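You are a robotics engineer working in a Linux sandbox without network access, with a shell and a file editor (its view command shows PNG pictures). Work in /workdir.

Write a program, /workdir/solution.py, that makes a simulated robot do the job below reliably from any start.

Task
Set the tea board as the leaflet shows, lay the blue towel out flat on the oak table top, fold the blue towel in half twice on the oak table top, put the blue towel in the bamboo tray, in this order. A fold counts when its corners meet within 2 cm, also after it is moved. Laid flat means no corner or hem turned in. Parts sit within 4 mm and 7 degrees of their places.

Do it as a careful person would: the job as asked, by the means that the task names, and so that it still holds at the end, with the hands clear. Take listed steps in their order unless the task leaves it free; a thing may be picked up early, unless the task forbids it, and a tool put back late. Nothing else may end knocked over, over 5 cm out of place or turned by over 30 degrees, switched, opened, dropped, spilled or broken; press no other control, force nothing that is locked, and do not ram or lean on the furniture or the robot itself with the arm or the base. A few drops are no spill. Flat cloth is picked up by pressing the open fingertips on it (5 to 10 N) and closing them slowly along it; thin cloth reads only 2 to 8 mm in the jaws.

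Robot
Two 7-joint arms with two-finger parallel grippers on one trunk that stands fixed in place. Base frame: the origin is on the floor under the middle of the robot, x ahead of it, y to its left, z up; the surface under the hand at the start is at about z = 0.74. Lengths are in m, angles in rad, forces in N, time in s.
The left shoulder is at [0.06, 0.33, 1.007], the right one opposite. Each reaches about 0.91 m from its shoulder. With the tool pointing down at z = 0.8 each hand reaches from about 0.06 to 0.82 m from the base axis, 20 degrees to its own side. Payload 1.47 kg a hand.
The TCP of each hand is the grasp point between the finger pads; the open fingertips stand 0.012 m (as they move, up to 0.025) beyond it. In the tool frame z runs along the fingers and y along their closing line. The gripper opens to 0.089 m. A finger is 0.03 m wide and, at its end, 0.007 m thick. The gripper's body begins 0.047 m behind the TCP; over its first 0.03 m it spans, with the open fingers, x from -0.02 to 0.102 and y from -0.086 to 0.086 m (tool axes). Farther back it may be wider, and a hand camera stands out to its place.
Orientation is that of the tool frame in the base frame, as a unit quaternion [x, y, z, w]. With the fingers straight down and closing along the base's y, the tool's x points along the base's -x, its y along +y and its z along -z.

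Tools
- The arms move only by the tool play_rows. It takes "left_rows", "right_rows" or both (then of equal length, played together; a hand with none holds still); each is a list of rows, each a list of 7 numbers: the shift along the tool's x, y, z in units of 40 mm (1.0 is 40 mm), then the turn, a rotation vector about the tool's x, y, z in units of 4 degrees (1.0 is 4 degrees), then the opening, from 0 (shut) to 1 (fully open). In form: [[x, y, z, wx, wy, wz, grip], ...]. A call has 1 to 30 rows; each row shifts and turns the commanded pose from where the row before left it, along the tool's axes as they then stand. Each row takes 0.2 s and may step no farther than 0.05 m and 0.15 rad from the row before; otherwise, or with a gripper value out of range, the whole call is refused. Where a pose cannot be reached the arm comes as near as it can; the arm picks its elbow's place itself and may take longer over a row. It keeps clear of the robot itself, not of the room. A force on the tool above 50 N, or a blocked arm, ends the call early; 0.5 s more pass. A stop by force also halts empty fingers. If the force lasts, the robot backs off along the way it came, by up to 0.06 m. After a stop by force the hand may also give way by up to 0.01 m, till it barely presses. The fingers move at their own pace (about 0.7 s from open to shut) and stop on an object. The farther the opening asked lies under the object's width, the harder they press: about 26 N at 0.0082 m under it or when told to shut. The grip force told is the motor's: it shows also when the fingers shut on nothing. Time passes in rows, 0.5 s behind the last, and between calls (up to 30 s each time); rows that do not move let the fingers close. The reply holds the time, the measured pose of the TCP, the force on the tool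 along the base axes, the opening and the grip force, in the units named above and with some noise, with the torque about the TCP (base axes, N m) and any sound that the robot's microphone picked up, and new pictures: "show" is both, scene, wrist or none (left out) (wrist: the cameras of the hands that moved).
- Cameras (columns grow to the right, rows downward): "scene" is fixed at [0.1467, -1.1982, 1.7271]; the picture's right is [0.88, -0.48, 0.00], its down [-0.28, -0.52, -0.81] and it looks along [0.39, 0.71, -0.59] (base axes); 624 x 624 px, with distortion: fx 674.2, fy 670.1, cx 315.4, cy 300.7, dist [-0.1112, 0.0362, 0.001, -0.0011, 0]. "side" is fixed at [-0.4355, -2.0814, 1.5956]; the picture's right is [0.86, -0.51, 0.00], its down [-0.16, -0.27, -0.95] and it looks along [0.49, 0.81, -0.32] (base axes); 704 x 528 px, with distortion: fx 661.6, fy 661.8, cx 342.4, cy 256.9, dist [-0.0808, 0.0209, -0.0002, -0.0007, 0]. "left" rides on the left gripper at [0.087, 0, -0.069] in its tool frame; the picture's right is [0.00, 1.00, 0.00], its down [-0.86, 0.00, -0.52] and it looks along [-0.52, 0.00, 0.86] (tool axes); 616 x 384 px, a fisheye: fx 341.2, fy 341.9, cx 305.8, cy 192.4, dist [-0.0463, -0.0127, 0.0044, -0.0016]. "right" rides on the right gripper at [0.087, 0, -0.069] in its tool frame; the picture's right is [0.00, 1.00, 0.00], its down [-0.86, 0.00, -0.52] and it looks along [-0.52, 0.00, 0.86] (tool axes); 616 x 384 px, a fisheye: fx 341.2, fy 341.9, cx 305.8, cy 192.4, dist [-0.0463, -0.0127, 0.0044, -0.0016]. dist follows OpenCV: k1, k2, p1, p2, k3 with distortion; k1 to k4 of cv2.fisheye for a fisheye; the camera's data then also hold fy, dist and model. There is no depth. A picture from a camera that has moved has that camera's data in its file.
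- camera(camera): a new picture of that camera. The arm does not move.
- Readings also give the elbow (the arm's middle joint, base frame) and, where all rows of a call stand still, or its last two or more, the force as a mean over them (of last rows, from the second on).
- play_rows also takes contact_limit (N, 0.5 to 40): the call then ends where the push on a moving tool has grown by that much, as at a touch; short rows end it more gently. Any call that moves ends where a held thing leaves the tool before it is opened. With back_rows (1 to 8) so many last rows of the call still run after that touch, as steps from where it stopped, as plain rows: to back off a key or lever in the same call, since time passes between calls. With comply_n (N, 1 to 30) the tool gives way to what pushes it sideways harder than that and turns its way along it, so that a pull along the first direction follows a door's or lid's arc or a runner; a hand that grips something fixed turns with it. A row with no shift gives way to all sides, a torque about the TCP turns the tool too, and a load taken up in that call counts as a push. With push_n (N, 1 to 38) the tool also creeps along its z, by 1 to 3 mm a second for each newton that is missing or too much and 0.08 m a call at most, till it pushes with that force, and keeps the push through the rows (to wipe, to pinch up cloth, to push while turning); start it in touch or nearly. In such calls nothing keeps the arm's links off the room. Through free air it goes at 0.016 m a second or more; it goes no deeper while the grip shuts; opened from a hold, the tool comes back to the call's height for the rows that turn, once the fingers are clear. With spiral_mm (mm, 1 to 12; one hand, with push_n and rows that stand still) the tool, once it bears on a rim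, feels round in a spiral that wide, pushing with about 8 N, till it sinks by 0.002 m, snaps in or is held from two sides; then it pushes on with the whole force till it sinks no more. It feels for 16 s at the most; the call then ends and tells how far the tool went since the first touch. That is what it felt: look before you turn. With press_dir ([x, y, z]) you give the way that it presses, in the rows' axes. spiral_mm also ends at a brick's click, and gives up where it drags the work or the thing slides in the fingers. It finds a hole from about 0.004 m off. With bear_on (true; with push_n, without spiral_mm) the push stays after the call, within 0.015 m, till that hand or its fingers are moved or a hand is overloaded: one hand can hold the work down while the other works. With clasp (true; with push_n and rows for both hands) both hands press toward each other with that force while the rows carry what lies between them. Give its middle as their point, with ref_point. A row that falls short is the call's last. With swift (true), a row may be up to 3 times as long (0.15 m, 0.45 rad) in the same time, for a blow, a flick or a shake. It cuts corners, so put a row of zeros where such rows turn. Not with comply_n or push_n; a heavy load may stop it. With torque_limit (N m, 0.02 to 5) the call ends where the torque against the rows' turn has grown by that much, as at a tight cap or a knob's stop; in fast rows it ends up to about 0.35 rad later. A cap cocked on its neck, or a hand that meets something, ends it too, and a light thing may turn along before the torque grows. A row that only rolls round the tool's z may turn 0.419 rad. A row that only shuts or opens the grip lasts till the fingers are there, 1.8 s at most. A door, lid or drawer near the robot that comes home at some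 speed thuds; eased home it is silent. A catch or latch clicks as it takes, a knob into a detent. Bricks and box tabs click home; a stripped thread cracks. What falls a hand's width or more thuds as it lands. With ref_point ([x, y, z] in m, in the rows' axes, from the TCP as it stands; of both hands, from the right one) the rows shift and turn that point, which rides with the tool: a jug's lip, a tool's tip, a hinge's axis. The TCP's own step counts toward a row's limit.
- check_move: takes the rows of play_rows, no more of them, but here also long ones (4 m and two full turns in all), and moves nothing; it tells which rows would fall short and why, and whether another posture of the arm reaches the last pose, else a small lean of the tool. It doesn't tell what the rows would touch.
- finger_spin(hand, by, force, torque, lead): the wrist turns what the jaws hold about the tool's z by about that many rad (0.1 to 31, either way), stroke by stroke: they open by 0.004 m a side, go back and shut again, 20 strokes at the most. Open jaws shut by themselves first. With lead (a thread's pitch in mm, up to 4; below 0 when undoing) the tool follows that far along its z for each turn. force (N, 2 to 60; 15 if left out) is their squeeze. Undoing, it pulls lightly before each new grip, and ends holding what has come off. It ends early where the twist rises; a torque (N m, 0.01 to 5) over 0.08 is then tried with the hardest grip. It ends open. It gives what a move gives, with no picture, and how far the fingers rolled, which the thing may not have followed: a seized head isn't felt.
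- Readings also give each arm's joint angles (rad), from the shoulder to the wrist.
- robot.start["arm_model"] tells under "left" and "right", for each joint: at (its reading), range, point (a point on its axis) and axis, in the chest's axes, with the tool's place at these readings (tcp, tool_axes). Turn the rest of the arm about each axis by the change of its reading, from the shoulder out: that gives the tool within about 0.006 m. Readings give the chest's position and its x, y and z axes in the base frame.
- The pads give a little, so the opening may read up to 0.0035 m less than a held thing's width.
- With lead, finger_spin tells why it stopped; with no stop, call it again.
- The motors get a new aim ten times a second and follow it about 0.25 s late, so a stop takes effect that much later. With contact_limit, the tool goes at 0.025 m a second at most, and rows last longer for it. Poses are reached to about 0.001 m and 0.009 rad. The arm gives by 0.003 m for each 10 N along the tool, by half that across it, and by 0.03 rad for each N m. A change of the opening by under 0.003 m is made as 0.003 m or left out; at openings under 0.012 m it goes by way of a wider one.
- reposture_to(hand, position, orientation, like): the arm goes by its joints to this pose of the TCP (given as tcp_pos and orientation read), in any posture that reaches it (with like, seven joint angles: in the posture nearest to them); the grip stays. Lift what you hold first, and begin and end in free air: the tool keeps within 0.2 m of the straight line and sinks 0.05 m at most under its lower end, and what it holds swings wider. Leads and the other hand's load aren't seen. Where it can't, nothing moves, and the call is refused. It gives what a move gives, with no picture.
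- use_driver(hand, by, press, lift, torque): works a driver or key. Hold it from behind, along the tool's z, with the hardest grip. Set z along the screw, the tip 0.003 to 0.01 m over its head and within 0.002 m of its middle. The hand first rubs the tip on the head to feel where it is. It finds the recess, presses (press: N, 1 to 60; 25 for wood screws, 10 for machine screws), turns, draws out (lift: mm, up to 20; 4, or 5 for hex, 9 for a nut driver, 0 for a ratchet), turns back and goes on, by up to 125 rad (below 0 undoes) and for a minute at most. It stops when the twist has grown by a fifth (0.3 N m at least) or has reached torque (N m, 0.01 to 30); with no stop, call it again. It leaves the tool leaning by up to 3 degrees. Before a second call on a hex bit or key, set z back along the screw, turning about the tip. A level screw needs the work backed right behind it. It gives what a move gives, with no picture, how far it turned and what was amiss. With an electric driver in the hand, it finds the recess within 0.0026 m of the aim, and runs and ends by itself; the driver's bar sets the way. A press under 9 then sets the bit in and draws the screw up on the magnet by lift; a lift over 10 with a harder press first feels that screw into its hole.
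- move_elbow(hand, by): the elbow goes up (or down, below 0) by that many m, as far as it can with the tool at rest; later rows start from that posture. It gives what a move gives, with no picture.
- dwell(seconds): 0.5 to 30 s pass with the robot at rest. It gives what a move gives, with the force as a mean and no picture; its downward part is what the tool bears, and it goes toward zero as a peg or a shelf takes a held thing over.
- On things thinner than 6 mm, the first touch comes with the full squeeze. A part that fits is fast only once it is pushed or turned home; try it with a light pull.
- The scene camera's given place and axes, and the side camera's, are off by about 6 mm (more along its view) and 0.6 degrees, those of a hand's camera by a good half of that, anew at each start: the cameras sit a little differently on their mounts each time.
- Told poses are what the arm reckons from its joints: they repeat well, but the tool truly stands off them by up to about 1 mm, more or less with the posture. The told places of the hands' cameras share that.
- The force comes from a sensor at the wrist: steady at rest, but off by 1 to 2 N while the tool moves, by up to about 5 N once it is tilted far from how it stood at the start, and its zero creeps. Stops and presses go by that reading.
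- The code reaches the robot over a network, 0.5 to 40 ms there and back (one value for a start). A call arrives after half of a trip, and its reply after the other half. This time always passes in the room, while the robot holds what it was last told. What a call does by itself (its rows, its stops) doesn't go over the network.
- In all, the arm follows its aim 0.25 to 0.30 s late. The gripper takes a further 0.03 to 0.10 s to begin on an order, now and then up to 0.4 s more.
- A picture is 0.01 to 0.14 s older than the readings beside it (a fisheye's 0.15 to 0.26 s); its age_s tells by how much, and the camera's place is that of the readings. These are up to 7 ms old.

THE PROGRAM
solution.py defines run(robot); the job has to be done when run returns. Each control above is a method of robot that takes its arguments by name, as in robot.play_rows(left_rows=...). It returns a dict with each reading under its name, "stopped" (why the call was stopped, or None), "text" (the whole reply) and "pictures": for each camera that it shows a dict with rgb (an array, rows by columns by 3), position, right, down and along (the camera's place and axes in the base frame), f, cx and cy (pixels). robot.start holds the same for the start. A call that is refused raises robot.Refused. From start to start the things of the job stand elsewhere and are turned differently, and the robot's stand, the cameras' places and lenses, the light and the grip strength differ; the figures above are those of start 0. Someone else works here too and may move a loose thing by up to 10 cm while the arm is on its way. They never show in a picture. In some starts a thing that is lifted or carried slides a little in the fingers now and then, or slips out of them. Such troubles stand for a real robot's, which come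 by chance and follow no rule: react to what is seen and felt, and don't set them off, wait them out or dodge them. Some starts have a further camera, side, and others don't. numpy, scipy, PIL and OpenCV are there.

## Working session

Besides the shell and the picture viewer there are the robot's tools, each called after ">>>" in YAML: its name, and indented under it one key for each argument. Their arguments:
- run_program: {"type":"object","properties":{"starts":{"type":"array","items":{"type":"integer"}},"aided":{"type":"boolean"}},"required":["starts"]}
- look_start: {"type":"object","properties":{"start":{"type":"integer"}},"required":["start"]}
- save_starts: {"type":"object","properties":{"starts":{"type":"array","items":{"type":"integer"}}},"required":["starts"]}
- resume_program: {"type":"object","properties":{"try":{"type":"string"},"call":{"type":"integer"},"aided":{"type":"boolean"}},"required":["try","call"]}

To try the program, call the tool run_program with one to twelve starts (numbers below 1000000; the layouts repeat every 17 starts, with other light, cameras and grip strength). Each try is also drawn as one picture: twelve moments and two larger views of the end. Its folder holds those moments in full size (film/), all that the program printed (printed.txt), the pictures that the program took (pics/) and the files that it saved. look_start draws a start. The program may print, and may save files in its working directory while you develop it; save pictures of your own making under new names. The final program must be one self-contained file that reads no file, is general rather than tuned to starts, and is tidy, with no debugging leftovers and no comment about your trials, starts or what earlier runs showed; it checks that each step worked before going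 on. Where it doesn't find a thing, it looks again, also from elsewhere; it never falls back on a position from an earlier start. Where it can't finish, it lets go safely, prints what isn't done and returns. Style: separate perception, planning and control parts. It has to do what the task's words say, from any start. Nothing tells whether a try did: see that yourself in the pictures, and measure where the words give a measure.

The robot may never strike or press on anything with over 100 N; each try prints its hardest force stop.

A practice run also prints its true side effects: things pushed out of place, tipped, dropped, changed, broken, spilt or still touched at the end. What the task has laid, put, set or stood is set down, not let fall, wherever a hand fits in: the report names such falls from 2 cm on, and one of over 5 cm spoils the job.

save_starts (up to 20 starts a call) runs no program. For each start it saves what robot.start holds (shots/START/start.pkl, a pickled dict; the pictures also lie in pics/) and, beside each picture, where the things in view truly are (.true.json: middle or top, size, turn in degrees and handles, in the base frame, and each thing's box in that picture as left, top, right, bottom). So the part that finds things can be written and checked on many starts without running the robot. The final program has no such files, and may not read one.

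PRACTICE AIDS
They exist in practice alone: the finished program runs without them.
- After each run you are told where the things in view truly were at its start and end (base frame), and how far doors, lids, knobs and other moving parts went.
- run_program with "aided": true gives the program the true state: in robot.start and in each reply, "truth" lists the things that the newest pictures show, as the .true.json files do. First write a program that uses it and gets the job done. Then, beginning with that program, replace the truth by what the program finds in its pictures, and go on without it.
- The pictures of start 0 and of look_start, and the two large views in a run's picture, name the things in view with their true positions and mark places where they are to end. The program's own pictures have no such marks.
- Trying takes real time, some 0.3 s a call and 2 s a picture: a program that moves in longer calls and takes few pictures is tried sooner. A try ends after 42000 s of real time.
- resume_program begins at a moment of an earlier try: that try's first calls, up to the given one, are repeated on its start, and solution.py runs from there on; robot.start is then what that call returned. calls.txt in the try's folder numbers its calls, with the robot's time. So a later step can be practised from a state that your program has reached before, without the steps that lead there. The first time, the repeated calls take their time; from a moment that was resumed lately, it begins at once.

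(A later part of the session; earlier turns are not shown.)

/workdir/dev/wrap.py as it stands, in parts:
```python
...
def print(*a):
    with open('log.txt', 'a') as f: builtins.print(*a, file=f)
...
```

>>> run_program:
  starts: [1309,1327,1346,1365,1388,1404,1422,1442,1460,1475,1481,1504]
  aided: true

```text
start 1309: the program ran to its end; ended at 603 s after 309 calls; force stops 0; side effects: none; picture: runs/032_start1309/film.png
truly, at the start (base frame, m): tea board middle [0.66, -0.407, 0.748], turned -89.0 degrees; clay teapot middle [0.502, -0.495, 0.772], turned 179.0 degrees; tea infuser middle [0.403, -0.421, 0.759], turned -100.0 degrees; teapot lid middle [0.495, -0.362, 0.756], turned -91.0 degrees; tea cup middle [0.496, -0.182, 0.76], turned 107.0 degrees; tea cup middle [0.408, -0.296, 0.76], turned 3.0 degrees; tea cup middle [0.609, -0.19, 0.76], turned 135.0 degrees; tea cup middle [0.499, -0.28, 0.76], turned -60.0 degrees; blue towel middle [0.584, -0.027, 0.759], its own corners [[0.627, 0.016, 0.748], [0.61, -0.097, 0.741], [0.575, -0.031, 0.787], [0.605, 0.104, 0.741]], 29% lying open; oak table top top [0.665, -0.09, 0.74], turned -90.0 degrees; cloth tray top [0.48, 0.26, 0.745], turned -90.0 degrees; bamboo tray middle [0.48, 0.26, 0.751], turned -90.0 degrees
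truly, at the end (base frame, m): tea board middle [0.661, -0.407, 0.748], turned -89.0 degrees; clay teapot middle [0.66, -0.34, 0.784], turned -90.0 degrees; tea infuser middle [0.661, -0.339, 0.799], turned -96.0 degrees; teapot lid middle [0.662, -0.339, 0.827], turned -92.0 degrees; tea cup middle [0.624, -0.43, 0.772], turned 106.0 degrees; tea cup middle [0.625, -0.497, 0.772], turned 3.0 degrees; tea cup middle [0.698, -0.428, 0.772], turned 136.0 degrees; tea cup middle [0.698, -0.494, 0.772], turned -60.0 degrees; blue towel middle [0.479, -0.014, 0.744], its own corners [[0.612, -0.162, 0.741], [0.334, -0.136, 0.74], [0.345, 0.074, 0.746], [0.628, 0.117, 0.741]], 88% lying open; oak table top top [0.665, -0.09, 0.74], turned -90.0 degrees; cloth tray top [0.48, 0.26, 0.745], turned -90.0 degrees; bamboo tray middle [0.48, 0.26, 0.751], turned -90.0 degrees

start 1327: the program ran to its end; ended at 745 s after 390 calls; force stops 0; side effects: cloth tray tipped; cloth tray was pushed out of place; cloth tray was dropped, not set down; picture: runs/032_start1327/film.png
truly, at the start (base frame, m): tea board middle [0.586, -0.259, 0.748], turned -88.0 degrees; clay teapot middle [0.46, -0.466, 0.772], turned 97.0 degrees; tea infuser middle [0.346, -0.331, 0.759], turned -95.0 degrees; teapot lid middle [0.444, -0.339, 0.756], turned -156.0 degrees; tea cup middle [0.362, -0.011, 0.76], turned 138.0 degrees; tea cup middle [0.393, -0.112, 0.76], turned -116.0 degrees; tea cup middle [0.362, -0.211, 0.76], turned 48.0 degrees; tea cup middle [0.447, -0.191, 0.76], turned -73.0 degrees; blue towel middle [0.537, 0.049, 0.759], its own corners [[0.562, 0.103, 0.744], [0.569, -0.014, 0.741], [0.537, 0.038, 0.794], [0.508, 0.179, 0.741]], 26%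 lying open; oak table top top [0.615, -0.04, 0.74], turned -90.0 degrees; cloth tray top [0.43, 0.31, 0.745], turned -90.0 degrees; tea set leaflet middle [0.819, -0.229, 0.873], turned -91.0 degrees; bamboo tray middle [0.43, 0.31, 0.751], turned -90.0 degrees
truly, at the end (base frame, m): tea board middle [0.586, -0.259, 0.748], turned -88.0 degrees; clay teapot middle [0.584, -0.192, 0.784], turned -89.0 degrees; tea infuser middle [0.585, -0.192, 0.799], turned -95.0 degrees; teapot lid middle [0.585, -0.193, 0.827], turned -156.0 degrees; tea cup middle [0.55, -0.283, 0.772], turned 118.0 degrees; tea cup middle [0.551, -0.349, 0.772], turned -115.0 degrees; tea cup middle [0.622, -0.28, 0.772], turned 48.0 degrees; tea cup middle [0.624, -0.347, 0.772], turned -75.0 degrees; blue towel middle [0.369, -0.094, 0.746], its own corners [[0.438, -0.169, 0.741], [0.454, -0.11, 0.741], [0.46, -0.132, 0.742], [0.443, -0.152, 0.741]], 29% lying open; oak table top top [0.615, -0.04, 0.74], turned -90.0 degrees; cloth tray top [0.093, -0.295, 0.17], turned -134.0 degrees

start 1346: the program ran to its end; ended at 602 s after 302 calls; force stops 0; side effects: none; picture: runs/032_start1346/film.png
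truly, at the start (base frame, m): tea board middle [0.496, -0.085, 0.748], turned -96.0 degrees; clay teapot middle [0.285, -0.304, 0.772], turned 166.0 degrees; tea infuser middle [0.239, -0.102, 0.759], turned -87.0 degrees; teapot lid middle [0.353, -0.17, 0.756], turned -90.0 degrees; tea cup middle [0.267, 0.137, 0.76], turned 170.0 degrees; tea cup middle [0.346, 0.078, 0.76], turned -9.0 degrees; tea cup middle [0.355, -0.008, 0.76], turned -114.0 degrees; tea cup middle [0.318, -0.087, 0.76], turned 75.0 degrees; blue towel middle [0.343, 0.173, 0.758], its own corners [[0.382, 0.219, 0.743], [0.368, 0.099, 0.741], [0.351, 0.193, 0.782], [0.334, 0.307, 0.741]], 24% lying open; oak table top top [0.515, 0.11, 0.74], turned -90.0 degrees; cloth tray top [0.33, 0.46, 0.745], turned -90.0 degrees; tea set leaflet middle [0.703, -0.134, 0.873], turned -90.0 degrees; bamboo tray middle [0.33, 0.46, 0.751], turned -90.0 degrees
truly, at the end (base frame, m): tea board middle [0.496, -0.085, 0.748], turned -96.0 degrees; clay teapot middle [0.502, -0.017, 0.784], turned -96.0 degrees; tea infuser middle [0.502, -0.018, 0.799], turned -84.0 degrees; teapot lid middle [0.502, -0.018, 0.827], turned -90.0 degrees; tea cup middle [0.45, -0.168, 0.772], turned 90.0 degrees; tea cup middle [0.458, -0.103, 0.772], turned 92.0 degrees; tea cup middle [0.529, -0.11, 0.772], turned -113.0 degrees; tea cup middle [0.523, -0.176, 0.772], turned 75.0 degrees; blue towel middle [0.479, 0.171, 0.743], its own corners [[0.618, 0.036, 0.767], [0.342, 0.026, 0.741], [0.336, 0.319, 0.741], [0.625, 0.303, 0.741]], 93% lying open; oak table top top [0.515, 0.11, 0.74], turned -90.0 degrees; cloth tray top [0.33, 0.46, 0.745], turned -90.0 degrees; tea set leaflet middle [0.703, -0.134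, 0.873], turned -90.0 degrees; bamboo tray middle [0.33, 0.46, 0.751], turned -90.0 degrees

start 1365: the program ran to its end; ended at 638 s after 317 calls; force stops 0; side effects: none; picture: runs/032_start1365/film.png
truly, at the start (base frame, m): tea board middle [0.508, -0.208, 0.748], turned -89.0 degrees; clay teapot middle [0.331, -0.415, 0.772], turned -112.0 degrees; tea infuser middle [0.248, -0.252, 0.759], turned -52.0 degrees; teapot lid middle [0.305, -0.147, 0.756], turned 81.0 degrees; tea cup middle [0.213, -0.045, 0.76], turned 28.0 degrees; tea cup middle [0.328, -0.036, 0.76], turned -83.0 degrees; tea cup middle [0.35, -0.261, 0.76], turned -89.0 degrees; tea cup middle [0.427, -0.02, 0.76], turned -134.0 degrees; blue towel middle [0.429, 0.145, 0.757], its own corners [[0.466, 0.195, 0.745], [0.459, 0.072, 0.741], [0.281, 0.133, 0.741], [0.445, 0.275, 0.741]], 34% lying open; oak table top top [0.515, 0.06, 0.74], turned -90.0 degrees; cloth tray top [0.33, 0.41, 0.745], turned -90.0 degrees; tea set leaflet middle [0.714, -0.14, 0.873], turned -89.0 degrees; bamboo tray middle [0.33, 0.41, 0.751], turned -90.0 degrees
truly, at the end (base frame, m): tea board middle [0.508, -0.208, 0.748], turned -89.0 degrees; clay teapot middle [0.506, -0.141, 0.784], turned -88.0 degrees; tea infuser middle [0.508, -0.14, 0.799], turned -53.0 degrees; teapot lid middle [0.508, -0.14, 0.827], turned 81.0 degrees; tea cup middle [0.473, -0.231, 0.772], turned -1.0 degrees; tea cup middle [0.474, -0.297, 0.772], turned -83.0 degrees; tea cup middle [0.546, -0.297, 0.772], turned -89.0 degrees; tea cup middle [0.545, -0.229, 0.772], turned -134.0 degrees; blue towel middle [0.436, 0.093, 0.742], its own corners [[0.546, -0.077, 0.741], [0.605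, 0.18, 0.741], [0.33, 0.271, 0.75], [0.272, -0.01, 0.763]], 97% lying open; oak table top top [0.515, 0.06, 0.74], turned -90.0 degrees; cloth tray top [0.33, 0.41, 0.745], turned -90.0 degrees; bamboo tray middle [0.33, 0.41, 0.751], turned -90.0 degrees; tea set leaflet middle [0.714, -0.14, 0.873], turned -89.0 degrees

start 1388: the program ran to its end; ended at 598 s after 311 calls; force stops 0; side effects: none; picture: runs/032_start1388/film.png
truly, at the start (base frame, m): tea board middle [0.5, -0.287, 0.748], turned 97.0 degrees; clay teapot middle [0.281, -0.516, 0.772], turned 70.0 degrees; tea infuser middle [0.239, -0.334, 0.759], turned 85.0 degrees; teapot lid middle [0.354, -0.351, 0.756], turned -90.0 degrees; tea cup middle [0.261, -0.15, 0.76], turned 12.0 degrees; tea cup middle [0.337, -0.133, 0.76], turned -168.0 degrees; tea cup middle [0.262, -0.248, 0.76], turned -119.0 degrees; tea cup middle [0.34, -0.213, 0.76], turned -102.0 degrees; blue towel middle [0.436, 0.038, 0.759], its own corners [[0.464, 0.083, 0.744], [0.454, -0.038, 0.741], [0.412, 0.01, 0.745], [0.437, 0.153, 0.741]], 26% lying open; oak table top top [0.515, -0.04, 0.74], turned -90.0 degrees; cloth tray top [0.33, 0.31, 0.745], turned -90.0 degrees; tea set leaflet middle [0.715, -0.278, 0.873], turned -90.0 degrees; bamboo tray middle [0.33, 0.31, 0.751], turned -90.0 degrees
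truly, at the end (base frame, m): tea board middle [0.5, -0.287, 0.748], turned 97.0 degrees; clay teapot middle [0.509, -0.355, 0.784], turned 97.0 degrees; tea infuser middle [0.509, -0.354, 0.799], turned 84.0 degrees; teapot lid middle [0.509, -0.355, 0.827], turned -90.0 degrees; tea cup middle [0.452, -0.204, 0.772], turned 12.0 degrees; tea cup middle [0.525, -0.194, 0.772], turned -168.0 degrees; tea cup middle [0.462, -0.27, 0.772], turned -118.0 degrees; tea cup middle [0.532, -0.26, 0.772], turned -103.0 degrees; blue towel middle [0.557, 0.073, 0.742], its own corners [[0.371, 0.16, 0.741], [0.64, 0.247, 0.741], [0.734, -0.007, 0.741], [0.495, -0.088, 0.741]], 91% lying open; oak table top top [0.515, -0.04, 0.74], turned -90.0 degrees; cloth tray top [0.33, 0.311, 0.745], turned -90.0 degrees; tea set leaflet middle [0.713, -0.291, 0.873], turned -89.0 degrees; bamboo tray middle [0.33, 0.311, 0.751], turned -90.0 degrees

start 1404: the program ran to its end; ended at 596 s after 308 calls; force stops 0; side effects: none; picture: runs/032_start1404/film.png
truly, at the start (base frame, m): tea board middle [0.555, -0.304, 0.748], turned -86.0 degrees; clay teapot middle [0.37, -0.434, 0.772], turned 88.0 degrees; tea infuser middle [0.328, -0.306, 0.759], turned -113.0 degrees; teapot lid middle [0.319, 0.04, 0.756], turned 77.0 degrees; tea cup middle [0.302, -0.123, 0.76], turned -64.0 degrees; tea cup middle [0.528, -0.071, 0.76], turned 135.0 degrees; tea cup middle [0.282, -0.202, 0.76], turned -83.0 degrees; tea cup middle [0.388, -0.216, 0.76], turned -105.0 degrees; blue towel middle [0.456, 0.087, 0.758], its own corners [[0.495, 0.136, 0.748], [0.493, 0.02, 0.741], [0.335, 0.015, 0.751], [0.443, 0.21, 0.741]], 34% lying open; oak table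 top top [0.565, 0.01, 0.74], turned -90.0 degrees; cloth tray top [0.38, 0.36, 0.745], turned -90.0 degrees; bamboo tray middle [0.38, 0.36, 0.751], turned -90.0 degrees; tea set leaflet middle [0.765, -0.234, 0.873], turned -92.0 degrees
truly, at the end (base frame, m): tea board middle [0.555, -0.304, 0.748], turned -86.0 degrees; clay teapot middle [0.551, -0.235, 0.784], turned -86.0 degrees; tea infuser middle [0.55, -0.235, 0.799], turned -116.0 degrees; teapot lid middle [0.55, -0.234, 0.827], turned 65.0 degrees; tea cup middle [0.522, -0.328, 0.772], turned -73.0 degrees; tea cup middle [0.593, -0.325, 0.772], turned 134.0 degrees; tea cup middle [0.525, -0.395, 0.772], turned -84.0 degrees; tea cup middle [0.597, -0.389, 0.772], turned -104.0 degrees; blue towel middle [0.405, 0.022, 0.743], its own corners [[0.552, 0.168, 0.741], [0.538, -0.128, 0.741], [0.255, -0.117, 0.742], [0.271, 0.163, 0.747]], 92% lying open; oak table top top [0.565, 0.01, 0.74], turned -90.0 degrees; cloth tray top [0.38, 0.36, 0.745], turned -90.0 degrees; bamboo tray middle [0.38, 0.36, 0.751], turned -90.0 degrees

start 1422: the program ran to its end; ended at 618 s after 326 calls; force stops 0; side effects: cloth tray was pushed out of place; cloth tray is still touched; picture: runs/032_start1422/film.png
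truly, at the start (base frame, m): tea board middle [0.5, -0.287, 0.748], turned 97.0 degrees; clay teapot middle [0.281, -0.516, 0.772], turned 70.0 degrees; tea infuser middle [0.239, -0.334, 0.759], turned 85.0 degrees; teapot lid middle [0.354, -0.351, 0.756], turned -90.0 degrees; tea cup middle [0.261, -0.15, 0.76], turned 12.0 degrees; tea cup middle [0.337, -0.133, 0.76], turned -168.0 degrees; tea cup middle [0.262, -0.248, 0.76], turned -119.0 degrees; tea cup middle [0.34, -0.213, 0.76], turned -102.0 degrees; blue towel middle [0.436, 0.038, 0.759], its own corners [[0.464, 0.083, 0.744], [0.454, -0.038, 0.741], [0.412, 0.01, 0.745], [0.437, 0.153, 0.741]], 26% lying open; oak table top top [0.515, -0.04, 0.74], turned -90.0 degrees; cloth tray top [0.33, 0.31, 0.745], turned -90.0 degrees; bamboo tray middle [0.33, 0.31, 0.751], turned -90.0 degrees; tea set leaflet middle [0.715, -0.278, 0.873], turned -90.0 degrees
truly, at the end (base frame, m): tea board middle [0.5, -0.287, 0.748], turned 97.0 degrees; clay teapot middle [0.508, -0.354, 0.784], turned 96.0 degrees; tea infuser middle [0.509, -0.353, 0.799], turned 84.0 degrees; teapot lid middle [0.509, -0.353, 0.827], turned -90.0 degrees; tea cup middle [0.452, -0.203, 0.772], turned 12.0 degrees; tea cup middle [0.524, -0.194, 0.772], turned -166.0 degrees; tea cup middle [0.46, -0.27, 0.772], turned -118.0 degrees; tea cup middle [0.531, -0.26, 0.772], turned -104.0 degrees; blue towel middle [0.307, 0.122, 0.748], its own corners [[0.321, -0.014, 0.741], [0.46, 0.096, 0.75], [0.362, 0.25, 0.741], [0.32, 0.112, 0.765]], 49% lying open; oak table top top [0.515, -0.04, 0.74], turned -90.0 degrees; cloth tray top [0.207, -0.209, 0.745], turned 21.0 degrees; bamboo tray middle [0.207, -0.209, 0.751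], turned 21.0 degrees

start 1442: the program ran to its end; ended at 616 s after 323 calls; force stops 0; side effects: none; picture: runs/032_start1442/film.png
truly, at the start (base frame, m): tea board middle [0.543, -0.286, 0.748], turned -97.0 degrees; clay teapot middle [0.347, -0.382, 0.772], turned -90.0 degrees; tea infuser middle [0.476, -0.091, 0.759], turned 125.0 degrees; teapot lid middle [0.388, -0.274, 0.756], turned -62.0 degrees; tea cup middle [0.343, -0.135, 0.76], turned 107.0 degrees; tea cup middle [0.357, -0.026, 0.76], turned 153.0 degrees; tea cup middle [0.3, -0.286, 0.76], turned -10.0 degrees; tea cup middle [0.381, -0.467, 0.76], turned 6.0 degrees; blue towel middle [0.49, 0.079, 0.757], its own corners [[0.514, 0.137, 0.749], [0.532, 0.014, 0.741], [0.373, 0.009, 0.741], [0.468, 0.205, 0.741]], 31% lying open; oak table top top [0.565, 0.01, 0.74], turned -90.0 degrees; cloth tray top [0.38, 0.36, 0.745], turned -90.0 degrees; bamboo tray middle [0.38, 0.36, 0.751], turned -90.0 degrees; tea set leaflet middle [0.762, -0.204, 0.873], turned -88.0 degrees
truly, at the end (base frame, m): tea board middle [0.542, -0.287, 0.748], turned -97.0 degrees; clay teapot middle [0.551, -0.218, 0.784], turned -96.0 degrees; tea infuser middle [0.552, -0.219, 0.799], turned 126.0 degrees; teapot lid middle [0.552, -0.219, 0.827], turned -61.0 degrees; tea cup middle [0.504, -0.304, 0.772], turned 107.0 degrees; tea cup middle [0.496, -0.37, 0.772], turned 152.0 degrees; tea cup middle [0.568, -0.379, 0.772], turned -13.0 degrees; tea cup middle [0.575, -0.313, 0.772], turned 6.0 degrees; blue towel middle [0.525, -0.004, 0.744], its own corners [[0.407, 0.134, 0.745], [0.679, 0.111, 0.755], [0.648, -0.165, 0.742], [0.366, -0.125, 0.741]], 90%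 lying open; oak table top top [0.565, 0.01, 0.74], turned -90.0 degrees; cloth tray top [0.38, 0.36, 0.745], turned -90.0 degrees; tea set leaflet middle [0.762, -0.204, 0.873], turned -88.0 degrees; bamboo tray middle [0.38, 0.36, 0.751], turned -90.0 degrees

start 1460: the program ran to its end; ended at 696 s after 339 calls; force stops 0; side effects: none; picture: runs/032_start1460/film.png
truly, at the start (base frame, m): tea board middle [0.592, -0.279, 0.748], turned -88.0 degrees; clay teapot middle [0.395, -0.436, 0.772], turned 129.0 degrees; tea infuser middle [0.325, -0.276, 0.759], turned 35.0 degrees; teapot lid middle [0.358, -0.023, 0.756], turned 6.0 degrees; tea cup middle [0.341, -0.115, 0.76], turned -56.0 degrees; tea cup middle [0.59, -0.079, 0.76], turned 81.0 degrees; tea cup middle [0.413, -0.254, 0.76], turned -78.0 degrees; tea cup middle [0.45, -0.08, 0.76], turned 1.0 degrees; blue towel middle [0.551, 0.09, 0.758], its own corners [[0.573, 0.152, 0.746], [0.592, 0.028, 0.741], [0.542, 0.055, 0.744], [0.515, 0.208, 0.741]], 27% lying open; oak table top top [0.615, 0.01, 0.74], turned -90.0 degrees; cloth tray top [0.43, 0.36, 0.745], turned -90.0 degrees; bamboo tray middle [0.43, 0.36, 0.751], turned -90.0 degrees
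truly, at the end (base frame, m): tea board middle [0.592, -0.279, 0.748], turned -88.0 degrees; clay teapot middle [0.59, -0.211, 0.784], turned -88.0 degrees; tea infuser middle [0.591, -0.212, 0.799], turned 34.0 degrees; teapot lid middle [0.591, -0.212, 0.827], turned 6.0 degrees; tea cup middle [0.557, -0.303, 0.772], turned -55.0 degrees; tea cup middle [0.629, -0.299, 0.772], turned 81.0 degrees; tea cup middle [0.631, -0.367, 0.772], turned -78.0 degrees; tea cup middle [0.559, -0.369, 0.772], turned 2.0 degrees; blue towel middle [0.439, 0.009, 0.742], its own corners [[0.572, -0.149, 0.741], [0.291, -0.116, 0.741], [0.303, 0.158, 0.741], [0.589, 0.142, 0.741]], 95% lying open; oak table top top [0.615, 0.01, 0.74], turned -90.0 degrees; cloth tray top [0.43, 0.36, 0.745], turned -90.0 degrees; bamboo tray middle [0.43, 0.36, 0.751], turned -90.0 degrees

start 1475: the program ran to its end; ended at 607 s after 309 calls; force stops 0; side effects: cloth tray was pushed out of place; picture: runs/032_start1475/film.png
truly, at the start (base frame, m): tea board middle [0.636, -0.327, 0.748], turned -90.0 degrees; clay teapot middle [0.44, -0.492, 0.772], turned 136.0 degrees; tea infuser middle [0.401, -0.34, 0.759], turned -84.0 degrees; teapot lid middle [0.501, -0.28, 0.756], turned -84.0 degrees; tea cup middle [0.411, -0.169, 0.76], turned 63.0 degrees; tea cup middle [0.561, -0.086, 0.76], turned 121.0 degrees; tea cup middle [0.364, -0.246, 0.76], turned -100.0 degrees; tea cup middle [0.489, -0.197, 0.76], turned -83.0 degrees; blue towel middle [0.542, 0.053, 0.757], its own corners [[0.578, 0.115, 0.745], [0.584, -0.014, 0.741], [0.414, -0.001, 0.741], [0.52, 0.179, 0.741]], 31% lying open; oak table top top [0.665, -0.04, 0.74], turned -90.0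 degrees; cloth tray top [0.48, 0.31, 0.745], turned -90.0 degrees; bamboo tray middle [0.48, 0.31, 0.751], turned -90.0 degrees
truly, at the end (base frame, m): tea board middle [0.636, -0.327, 0.748], turned -90.0 degrees; clay teapot middle [0.636, -0.26, 0.784], turned -90.0 degrees; tea infuser middle [0.636, -0.26, 0.799], turned -90.0 degrees; teapot lid middle [0.636, -0.26, 0.827], turned -84.0 degrees; tea cup middle [0.6, -0.415, 0.772], turned 64.0 degrees; tea cup middle [0.672, -0.415, 0.772], turned 121.0 degrees; tea cup middle [0.599, -0.349, 0.772], turned -100.0 degrees; tea cup middle [0.67, -0.35, 0.772], turned -83.0 degrees; blue towel middle [0.397, 0.004, 0.74], its own corners [[0.34, -0.182, 0.742], [0.358, 0.017, 0.741], [0.449, 0.201, 0.741], [0.517, -0.033, 0.745]], 66% lying open; oak table top top [0.665, -0.04, 0.74], turned -90.0 degrees; cloth tray top [0.615, 0.194, 0.745], turned -141.0 degrees; bamboo tray middle [0.615, 0.194, 0.751], turned -141.0 degrees

start 1481: the program ran to its end; ended at 614 s after 313 calls; force stops 0; side effects: none; picture: runs/032_start1481/film.png
truly, at the start (base frame, m): tea board middle [0.482, -0.299, 0.748], turned -89.0 degrees; clay teapot middle [0.297, -0.469, 0.772], turned -54.0 degrees; tea infuser middle [0.272, -0.253, 0.759], turned -122.0 degrees; teapot lid middle [0.305, -0.344, 0.756], turned -88.0 degrees; tea cup middle [0.198, -0.107, 0.76], turned -62.0 degrees; tea cup middle [0.443, -0.119, 0.76], turned 63.0 degrees; tea cup middle [0.278, -0.062, 0.76], turned 103.0 degrees; tea cup middle [0.342, -0.154, 0.76], turned -90.0 degrees; blue towel middle [0.381, 0.051, 0.759], its own corners [[0.415, 0.106, 0.749], [0.419, -0.016, 0.741], [0.364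, -0.002, 0.757], [0.368, 0.187, 0.741]], 29% lying open; oak table top top [0.515, -0.04, 0.74], turned -90.0 degrees; cloth tray top [0.33, 0.31, 0.745], turned -90.0 degrees; tea set leaflet middle [0.707, -0.315, 0.873], turned -94.0 degrees; bamboo tray middle [0.33, 0.31, 0.751], turned -90.0 degrees
truly, at the end (base frame, m): tea board middle [0.482, -0.299, 0.748], turned -89.0 degrees; clay teapot middle [0.48, -0.23, 0.784], turned -88.0 degrees; tea infuser middle [0.482, -0.23, 0.799], turned -126.0 degrees; teapot lid middle [0.482, -0.23, 0.827], turned -88.0 degrees; tea cup middle [0.446, -0.322, 0.772], turned -92.0 degrees; tea cup middle [0.519, -0.386, 0.772], turned 62.0 degrees; tea cup middle [0.448, -0.388, 0.772], turned 103.0 degrees; tea cup middle [0.518, -0.32, 0.772], turned -90.0 degrees; blue towel middle [0.484, 0.02, 0.742], its own corners [[0.629, 0.164, 0.745], [0.625, -0.12, 0.741], [0.341, -0.128, 0.747], [0.346, 0.165, 0.741]], 95% lying open; oak table top top [0.515, -0.04, 0.74], turned -90.0 degrees; cloth tray top [0.33, 0.312, 0.745], turned -90.0 degrees; tea set leaflet middle [0.707, -0.315, 0.873], turned -94.0 degrees; bamboo tray middle [0.33, 0.312, 0.751], turned -90.0 degrees

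start 1504: the program ran to its end; ended at 619 s after 311 calls; force stops 0; side effects: none; picture: runs/032_start1504/film.png
truly, at the start (base frame, m): tea board middle [0.548, -0.4, 0.748], turned 90.0 degrees; clay teapot middle [0.337, -0.476, 0.772], turned -87.0 degrees; tea infuser middle [0.294, -0.276, 0.759], turned -92.0 degrees; teapot lid middle [0.437, -0.595, 0.756], turned 72.0 degrees; tea cup middle [0.452, -0.138, 0.76], turned -83.0 degrees; tea cup middle [0.377, -0.126, 0.76], turned -66.0 degrees; tea cup middle [0.299, -0.184, 0.76], turned 99.0 degrees; tea cup middle [0.402, -0.312, 0.76], turned 42.0 degrees; blue towel middle [0.433, 0.002, 0.76], its own corners [[0.466, 0.054, 0.746], [0.467, -0.063, 0.741], [0.454, -0.002, 0.799], [0.426, 0.123, 0.742]], 24% lying open; oak table top top [0.565, -0.09, 0.74], turned -90.0 degrees; cloth tray top [0.38, 0.26, 0.745], turned -90.0 degrees; bamboo tray middle [0.38, 0.26, 0.751], turned -90.0 degrees; tea set leaflet middle [0.748, -0.289, 0.873], turned -91.0 degrees
truly, at the end (base frame, m): tea board middle [0.548, -0.4, 0.748], turned 90.0 degrees; clay teapot middle [0.547, -0.468, 0.784], turned 89.0 degrees; tea infuser middle [0.548, -0.469, 0.799], turned -86.0 degrees; teapot lid middle [0.548, -0.469, 0.827], turned 71.0 degrees; tea cup middle [0.583, -0.312, 0.772], turned -77.0 degrees; tea cup middle [0.511, -0.378, 0.772], turned -66.0 degrees; tea cup middle [0.512, -0.311, 0.772], turned 98.0 degrees; tea cup middle [0.583, -0.378, 0.772], turned 42.0 degrees; blue towel middle [0.518, -0.03, 0.742], its own corners [[0.382, 0.118, 0.746], [0.662, 0.107, 0.749], [0.657, -0.182, 0.741], [0.369, -0.172, 0.741]], 98% lying open; oak table top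 top [0.565, -0.09, 0.74], turned -90.0 degrees; cloth tray top [0.38, 0.26, 0.745], turned -90.0 degrees; tea set leaflet middle [0.75, -0.289, 0.873], turned -91.0 degrees; bamboo tray middle [0.38, 0.26, 0.751], turned -90.0 degrees
```

```bash
cd /workdir; for d in runs/032_*; do echo "$d $(grep VARIANT $d/log.txt) | lays $(grep -c ^LAY $d/log.txt) | $(grep -E '^(FOLD|STOW|FAILED|DONE|REFUSED)' $d/log.txt | sed -E 's/ call [0-9]+//; s/ open.*//' | tr '\n' ';')"; done; cat dev/sum.py
```

```text
runs/032_start1309 VARIANT 24 0.042 | lays 7 | FOLD1 True 11.7 misfit 3.2;FOLD2 False 189.9 misfit inf;FAILED Unfinished('time');
runs/032_start1327 VARIANT 20 0.036 | lays 8 | FOLD1 True 5.4 misfit 4.3;FOLD2 True 16.0 misfit 9.7;STOWED True 11.7 misfit 6.2;DONE real 2772.7715895175934;FOLD1 True 39.2 misfit 4.3;FOLD2 False 57.9 misfit 29.0;FAILED Unfinished('time');
runs/032_start1346 VARIANT 14 0.034 | lays 8 | FAILED Unfinished('time');
runs/032_start1365 VARIANT 24 0.042 | lays 7 | FOLD1 True 17.5 misfit 4.3;FOLD2 False 208.4 misfit inf;FAILED Unfinished('time');
runs/032_start1388 VARIANT 20 0.036 | lays 9 | FOLD1 True 13.9 misfit 2.3;FOLD2 True 33.1 misfit 10.9;STOWED False 27.1 misfit 12.9;FAILED Unfinished('time');
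runs/032_start1404 VARIANT 14 0.034 | lays 7 | FOLD1 True 12.6 misfit 4.5;FOLD2 False 90.0 misfit 39.5;FAILED Unfinished('time');
runs/032_start1422 VARIANT 24 0.042 | lays 9 | FOLD1 True 18.1 misfit 3.7;FOLD2 False 75.5 misfit 28.8;FAILED Unfinished('time');
runs/032_start1442 VARIANT 20 0.036 | lays 9 | FOLD1 True 5.7 misfit 3.7;FOLD2 False 69.3 misfit 13.1;FAILED Unfinished('time');
runs/032_start1460 VARIANT 14 0.034 | lays 8 | FAILED Unfinished('time');
runs/032_start1475 VARIANT 24 0.042 | lays 10 | FOLD1 True 5.1 misfit 2.1;FOLD2 False 36.1 misfit 22.7;FAILED Unfinished('time');
runs/032_start1481 VARIANT 20 0.036 | lays 8 | FOLD1 True 11.2 misfit 5.0;FOLD2 True 41.3 misfit 13.0;STOWED False 40.3 misfit 15.4;FAILED Unfinished('time');
runs/032_start1504 VARIANT 14 0.034 | lays 8 | FOLD1 True 16.7 misfit 7.2;FOLD2 False 220.5 misfit inf;FAILED Unfinished('time');
"""compact history of the towel stage: sum.py RUN [starts]"""
import sys, glob, re
runs = sorted(glob.glob('/workdir/runs/%s_start*' % sys.argv[1]), key=lambda r: int(r.split('start')[1]))
for r in runs:
    if sys.argv[2:] and r.split('start')[1] not in sys.argv[2:]: continue
    out = []
    for l in open(r + '/log.txt'):
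        if l.startswith('LOOK'):
            w = l.split(); g = re.search(r'gaps \[(.*?)\] rag (\d+)', l)
            out.append('[%s a%s%s%s]' % (w[2], w[8][1:] if w[8][0] == '0' else w[8], ' O' if ' open 1 flat 0' in l else ' F' if 'flat 1' in l else '', ' g%d r%s' % (max(map(int, g.group(1).split())), g.group(2)) if g and float(w[8]) > .85 else ''))
        elif l.startswith('  TAKE'): out.append(('2' if l.count("': (") == 2 else '1') + ('' if 'TAKE True' in l else 'x'))
        elif l.startswith('    still_there False'): out.append('moved')
        elif l.startswith('    smooth'): out.append('s')
        elif l.startswith('    hang False'): out.append('HANGFAIL')
        elif l.startswith('    lay_down False'): out.append('LAYFAIL')
        elif l.startswith(('FOLD', 'STOW')): out.append('\n   <%s>' % ' '.join(l.split()[:3]))
    print('==', r.split('start')[1], ' '.join(out))
```

```bash
cd /workdir; python3 - <<'E'
import sys,glob,re,cv2,numpy as np
rows=[]
for d in sorted(glob.glob('runs/032_*')):
    L=open(d+'/log.txt').read().split('\n'); ims=[]
    var=[l for l in L if l.startswith('VARIANT')][0]
    for l in L:
        if re.search('SNAP 2(pinched|hung|laid)',l):
            w=l.split(); im=cv2.resize(cv2.imread(d+'/'+w[2])[0:384,68:548],(240,192),interpolation=cv2.INTER_AREA)
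            cv2.putText(im,d[-4:]+' '+var[8:]+' '+w[3],(3,14),0,.42,(0,255,255),1); ims.append(im)
            C=np.array(eval(l[l.index('[['):]))
            print(d[-4:],var[8:],w[1],w[3],np.round((C-[0,0,.74])*1000).astype(int).tolist())
        if l.startswith('FOLD1') : print(d[-4:],l[:16],np.round((np.array(eval(l[l.index('[['):]))-[0,0,.74])*1000).astype(int).tolist())
        if l.startswith('FOLD2'):
            print(d[-4:],l[:16],np.round((np.array(eval(l[l.index('[['):]))-[0,0,.74])*1000).astype(int).tolist());break
    if ims:
        while len(ims)<3: ims.append(ims[0]*0)
        rows.append(np.hstack(ims))
while len(rows)%2: rows.append(rows[0]*0)
cv2.imwrite('/tmp/a.png',np.vstack([np.hstack(rows[i:i+2]) for i in range(0,len(rows),2)]))
E
```

```text
1309 FOLD1 True 11.7  [[463, -201, 6], [460, -190, 8], [446, 100, 4], [439, 92, 9]]
1309 24 0.042 2pinched 0.0076 [[466, -193, 6], [464, -178, 8], [448, 78, 4], [441, 69, 8]]
1309 24 0.042 2hung 0.0019 [[529, -179, 12], [408, -209, 20], [409, -178, 19], [501, -78, 7]]
1309 24 0.042 2laid 0.0019 [[542, -143, 11], [390, -30, 2], [397, -33, 1], [496, -40, 1]]
1309 FOLD2 False 189. [[556, -50, 11], [398, 55, 3], [405, 52, 1], [506, 52, 1]]
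1327 FOLD1 True 5.4 c [[410, 178, 1], [408, -117, 1], [403, -119, 1], [406, 177, 3]]
1327 20 0.036 2pinched 0.0069 [[418, 160, 1], [413, -105, 2], [408, -107, 2], [415, 159, 3]]
1327 20 0.036 2hung 0.0041 [[351, -147, 25], [349, -163, 26], [341, -173, 32], [351, -135, 28]]
1327 20 0.036 2laid 0.0041 [[358, 6, 7], [358, 2, 9], [351, 3, 8], [352, 16, 1]]
1327 FOLD2 True 16.0  [[365, 93, 7], [365, 90, 9], [357, 92, 8], [358, 102, 1]]
1365 FOLD1 True 17.5  [[328, 255, 1], [336, -38, 12], [348, -48, 4], [325, 245, 1]]
1365 24 0.042 2pinched 0.0074 [[334, 244, 1], [342, -34, 13], [353, -35, 3], [334, 226, 3]]
1365 24 0.042 2hung 0.002 [[383, 88, 1], [401, -39, 13], [237, -63, 39], [263, -53, 31]]
1365 24 0.042 2laid 0.002 [[406, 106, 1], [413, 21, 5], [246, 119, 3], [240, 133, 12]]
1365 FOLD2 False 208. [[425, 154, 1], [426, 111, 14], [253, 203, 3], [246, 216, 12]]
1388 FOLD1 True 13.9  [[306, 164, 4], [307, -131, 1], [304, -131, 2], [309, 156, 15]]
1388 20 0.036 2pinched 0.0065 [[318, 149, 5], [312, -120, 1], [309, -120, 2], [321, 141, 16]]
1388 20 0.036 2hung 0.003 [[258, -157, 18], [286, -166, 16], [257, -155, 35], [264, -142, 30]]
1388 20 0.036 2laid 0.0027 [[273, -2, 1], [296, -12, 11], [271, -1, 5], [279, 23, 9]]
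1388 FOLD2 True 33.1  [[283, 84, 1], [304, 80, 10], [279, 89, 7], [288, 109, 10]]
1404 FOLD1 True 12.6  [[358, 169, 5], [358, -126, 4], [357, -130, 4], [355, 159, 12]]
1404 14 0.034 2pinched 0.0024 [[364, 153, 5], [365, -117, 3], [365, -118, 4], [361, 142, 13]]
1404 14 0.034 2hung 0.0024 [[328, -85, 1], [358, -130, 6], [307, -122, 33], [310, -94, 34]]
1404 14 0.034 2laid 0.0024 [[350, 17, 1], [380, 26, 10], [326, 45, 16], [308, 82, 22]]
1404 FOLD2 False 90.0 [[357, 106, 1], [386, 118, 9], [332, 133, 15], [312, 168, 20]]
1422 FOLD1 True 18.1  [[309, 164, 1], [327, 166, 1], [312, -124, 1], [308, -131, 1]]
1422 24 0.042 2pinched 0.0079 [[318, 145, 1], [333, 148, 2], [319, -115, 1], [316, -120, 1]]
1422 24 0.042 2hung 0.0026 [[257, -164, 27], [303, -130, 1], [295, -134, 1], [262, -179, 25]]
1422 24 0.042 2laid 0.0026 [[253, 17, 13], [321, -23, 1], [310, -23, 1], [285, -8, 2]]
1422 FOLD2 False 75.5 [[261, 108, 12], [328, 75, 1], [317, 75, 1], [292, 87, 4]]
1442 FOLD1 True 5.7 c [[362, 196, 4], [358, -100, 4], [353, -102, 5], [357, 194, 2]]
1442 20 0.036 2pinched 0.0029 [[360, 172, 3], [354, -83, 5], [351, -84, 6], [356, 170, 2]]
1442 20 0.036 2hung 0.0029 [[314, -74, 44], [285, -84, 50], [282, -87, 56], [312, -55, 43]]
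1442 20 0.036 2laid 0.0029 [[347, 64, 4], [308, 82, 1], [287, 74, 1], [319, 124, 2]]
1442 FOLD2 False 69.3 [[349, 153, 1], [305, 174, 1], [283, 166, 1], [321, 216, 8]]
1475 FOLD1 True 5.1 c [[446, 144, 2], [449, -151, 6], [444, -152, 6], [450, 142, 3]]
1475 24 0.042 2pinched 0.0077 [[464, 129, 3], [456, -140, 5], [451, -140, 6], [468, 125, 4]]
1475 24 0.042 2hung 0.0032 [[435, -130, 1], [439, -146, 1], [414, -158, 18], [421, -133, 16]]
1475 24 0.042 2laid 0.0027 [[435, -8, 5], [440, -16, 13], [418, -1, 9], [427, 21, 13]]
1475 FOLD2 False 36.1 [[443, 82, 3], [447, 75, 12], [426, 89, 10], [435, 109, 13]]
1481 FOLD1 True 11.2  [[307, 161, 1], [319, -129, 18], [309, -134, 18], [309, 161, 3]]
1481 20 0.036 2pinched 0.004 [[317, 143, 2], [324, -116, 18], [314, -122, 18], [320, 143, 3]]
1481 20 0.036 2hung 0.0027 [[247, -146, 34], [272, -168, 28], [264, -188, 31], [260, -145, 36]]
1481 20 0.036 2laid 0.0024 [[261, 11, 1], [285, 2, 21], [273, -1, 15], [256, 29, 4]]
1481 FOLD2 True 41.3  [[265, 96, 1], [288, 91, 19], [276, 88, 13], [259, 115, 2]]
1504 FOLD1 True 16.7  [[361, -197, 4], [367, -187, 16], [359, 99, 9], [358, 96, 8]]
1504 14 0.034 2pinched 0.0021 [[362, -194, 4], [368, -181, 17], [365, 81, 16], [363, 79, 16]]
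1504 14 0.034 2hung 0.0021 [[419, -198, 2], [294, -229, 43], [310, -173, 36], [438, -79, 13]]
1504 14 0.034 2laid 0.0021 [[472, -133, 1], [287, -17, 13], [337, -30, 1], [442, -19, 1]]
1504 FOLD2 False 220. [[485, -41, 3], [293, 67, 13], [345, 56, 1], [450, 73, 1]]
```

View /tmp/a.png

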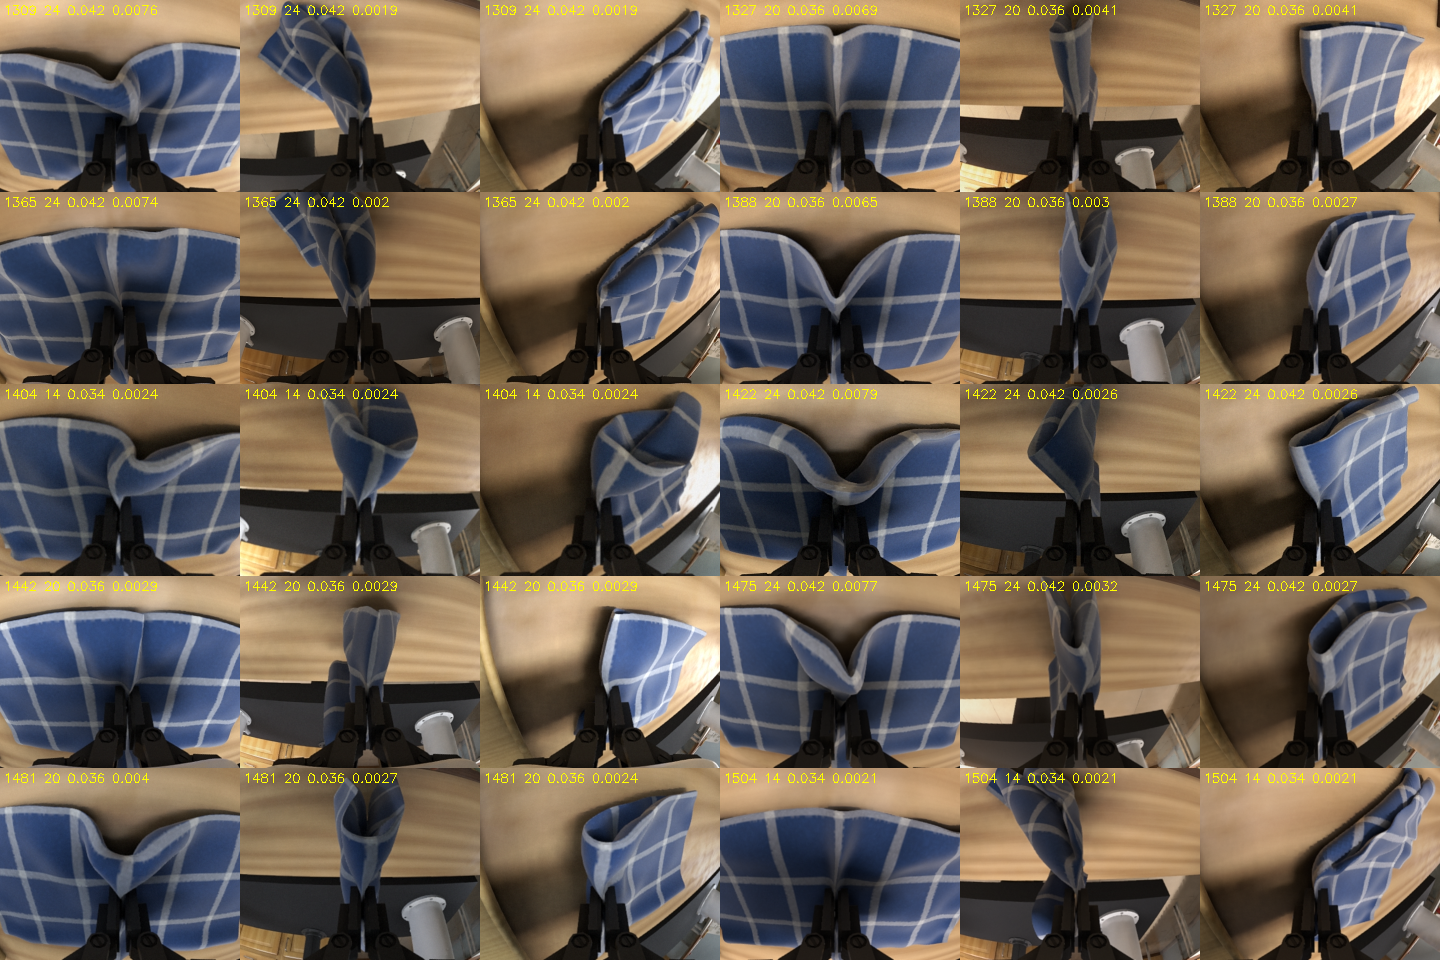

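```bash
cd /workdir; python3 - <<'E'
import sys,glob,re,cv2,numpy as np
rows=[]
for d in sorted(glob.glob('runs/030_*')):
    L=open(d+'/log.txt').read().split('\n'); ims=[]
    var=[l for l in L if l.startswith('VARIANT')]
    if not var: continue
    var=var[0].split()[2]
    for l in L:
        if re.search('SNAP 2(pinched|shifted|laid)',l):
            w=l.split(); im=cv2.resize(cv2.imread(d+'/'+w[2])[0:384,68:548],(240,192),interpolation=cv2.INTER_AREA)
            cv2.putText(im,d[-3:]+' '+var+' '+w[3],(3,14),0,.42,(0,255,255),1); ims.append(im)
            C=np.array(eval(l[l.index('[['):]))
            print(d[-3:],w[1],w[3],np.round((C-[0,0,.74])*1000).astype(int).tolist())
        if l.startswith('FOLD1') : print(d[-3:],l[:16],np.round((np.array(eval(l[l.index('[['):]))-[0,0,.74])*1000).astype(int).tolist())
        if l.startswith('FOLD2') and ims:
            print(d[-3:],l[:16],np.round((np.array(eval(l[l.index('[['):]))-[0,0,.74])*1000).astype(int).tolist())
            ims=ims[-3:]
            while len(ims)<3: ims.append(ims[0]*0)
            cv2.putText(ims[-1],l[:16],(3,34),0,.5,(0,0,255),2)
            rows.append(np.hstack(ims)); ims=[]
while len(rows)%2: rows.append(rows[0]*0)
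cv2.imwrite('/tmp/a.png',np.vstack([np.hstack(rows[i:i+2]) for i in range(0,len(rows),2)]))
E
```

```text
833 FOLD1 True 8.1 c [[453, -176, 1], [446, -172, 2], [445, 121, 1], [448, 120, 1]]
833 2pinched 0.0065 [[484, -170, 1], [478, -166, 4], [472, 113, 1], [476, 112, 1]]
833 2shifted 0.004 [[474, -155, 1], [469, -149, 3], [463, 97, 1], [467, 98, 1]]
833 2laid 0.0036 [[426, -32, 6], [427, -32, 15], [420, 2, 1], [426, -24, 2]]
833 FOLD2 True 19.3  [[442, 34, 3], [440, 39, 6], [430, 49, 1], [441, 38, 1]]
848 FOLD1 True 5.1 c [[407, 192, 1], [411, -103, 7], [407, -105, 8], [404, 188, 2]]
848 2pinched 0.004 [[438, 185, 1], [437, -94, 8], [434, -96, 9], [435, 182, 2]]
848 2shifted 0.0048 [[428, 170, 1], [425, -81, 7], [422, -81, 9], [426, 166, 2]]
848 2laid 0.0043 [[368, 69, 4], [369, 67, 12], [366, 66, 14], [364, 79, 4]]
848 FOLD2 True 13.2  [[379, 142, 3], [380, 141, 10], [377, 142, 11], [375, 151, 3]]
851 FOLD1 True 15.3  [[409, -116, 1], [405, -109, 2], [406, 177, 17], [421, 175, 15]]
851 2pinched 0.0075 [[436, -108, 4], [434, -101, 5], [434, 169, 18], [447, 164, 15]]
851 2shifted 0.0044 [[441, -103, 2], [439, -95, 4], [416, 156, 18], [430, 152, 15]]
851 2laid 0.0041 [[385, 4, 4], [380, 11, 6], [355, 38, 4], [379, 34, 1]]
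851 FOLD2 False 42.5 [[394, 78, 4], [389, 86, 7], [363, 107, 2], [387, 106, 1]]
866 FOLD1 False 16.9 [[429, -144, 1], [424, -138, 5], [407, 155, 19], [420, 145, 15]]
869 FOLD1 True 8.2 c [[305, -128, 2], [303, -124, 3], [317, 167, 1], [325, 169, 1]]
869 2pinched 0.0073 [[333, -121, 3], [331, -117, 4], [344, 156, 2], [350, 157, 2]]
869 2shifted 0.0038 [[324, -107, 2], [322, -102, 3], [330, 146, 1], [336, 147, 1]]
869 2laid 0.0038 [[256, 26, 1], [256, 24, 7], [257, 67, 1], [262, 52, 1]]
869 FOLD2 True 15.3  [[263, 91, 2], [265, 92, 4], [256, 104, 1], [263, 95, 1]]
887 FOLD1 True 6.4 c [[341, 347, 1], [340, 54, 1], [336, 49, 1], [336, 346, 1]]
887 2pinched 0.0035 [[376, 341, 1], [368, 61, 1], [366, 56, 2], [372, 341, 1]]
887 2shifted 0.0035 [[357, 321, 1], [366, 70, 1], [364, 73, 2], [354, 320, 1]]
887 2laid 0.0035 [[263, 182, 7], [299, 156, 3], [277, 167, 4], [257, 195, 4]]
887 FOLD2 False 55.0 [[271, 253, 5], [308, 232, 3], [286, 241, 3], [264, 265, 4]]
905 FOLD1 True 14.2  [[360, -74, 3], [361, -65, 14], [358, 220, 13], [362, 222, 11]]
905 2pinched 0.0064 [[383, -65, 4], [382, -56, 15], [390, 214, 14], [394, 215, 12]]
905 2shifted 0.004 [[373, -47, 1], [371, -39, 12], [374, 197, 11], [378, 199, 9]]
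905 2laid 0.004 [[313, 73, 6], [320, 75, 20], [307, 98, 1], [325, 94, 1]]
905 FOLD2 True 29.0  [[331, 141, 7], [336, 146, 20], [321, 162, 1], [339, 162, 1]]
923 FOLD1 True 7.7 c [[328, -38, 7], [335, -35, 6], [330, 258, 12], [334, 259, 13]]
923 2pinched 0.0075 [[359, -31, 9], [365, -26, 7], [359, 248, 13], [362, 249, 13]]
923 2shifted 0.0044 [[345, -14, 10], [352, -10, 7], [349, 237, 10], [352, 238, 11]]
923 2laid 0.0039 [[255, 113, 6], [265, 119, 6], [260, 138, 1], [267, 114, 1]]
923 FOLD2 True 24.0  [[268, 183, 7], [277, 191, 6], [271, 206, 1], [280, 185, 1]]
923 FOLD1 True 4.4 c [[330, -41, 1], [333, -40, 4], [326, 254, 5], [328, 255, 5]]
923 2pinched 0.0075 [[359, -36, 1], [362, -34, 4], [354, 246, 5], [356, 247, 5]]
923 2shifted 0.0075 [[347, -22, 1], [350, -20, 4], [342, 235, 5], [344, 236, 5]]
923 2laid 0.0073 [[246, 115, 5], [254, 115, 7], [234, 141, 4], [243, 124, 1]]
923 FOLD2 False 32.0 [[258, 188, 5], [266, 189, 7], [244, 212, 4], [254, 195, 1]]
961 FOLD1 True 9.5 c [[357, 259, 2], [364, -34, 13], [355, -37, 14], [360, 258, 3]]
961 2pinched 0.0041 [[384, 250, 2], [394, -25, 13], [387, -30, 15], [388, 246, 3]]
961 2shifted 0.0032 [[368, 243, 3], [372, -7, 12], [366, -10, 13], [375, 233, 4]]
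961 2laid 0.0032 [[317, 137, 1], [311, 126, 13], [309, 120, 13], [358, 157, 1]]
961 FOLD2 True 69.9  [[296, 208, 1], [312, 200, 4], [310, 195, 4], [364, 224, 1]]
999 FOLD1 True 12.5  [[451, 147, 5], [447, -145, 5], [444, -147, 6], [451, 141, 16]]
999 2pinched 0.0057 [[483, 138, 6], [473, -136, 6], [471, -139, 6], [482, 132, 15]]
999 2shifted 0.0044 [[477, 129, 6], [462, -124, 5], [461, -126, 6], [476, 123, 14]]
999 2laid 0.004 [[409, 34, 1], [421, 18, 6], [403, 22, 3], [413, 64, 2]]
999 FOLD2 True 35.7  [[420, 95, 1], [431, 88, 10], [413, 92, 5], [420, 121, 2]]
```

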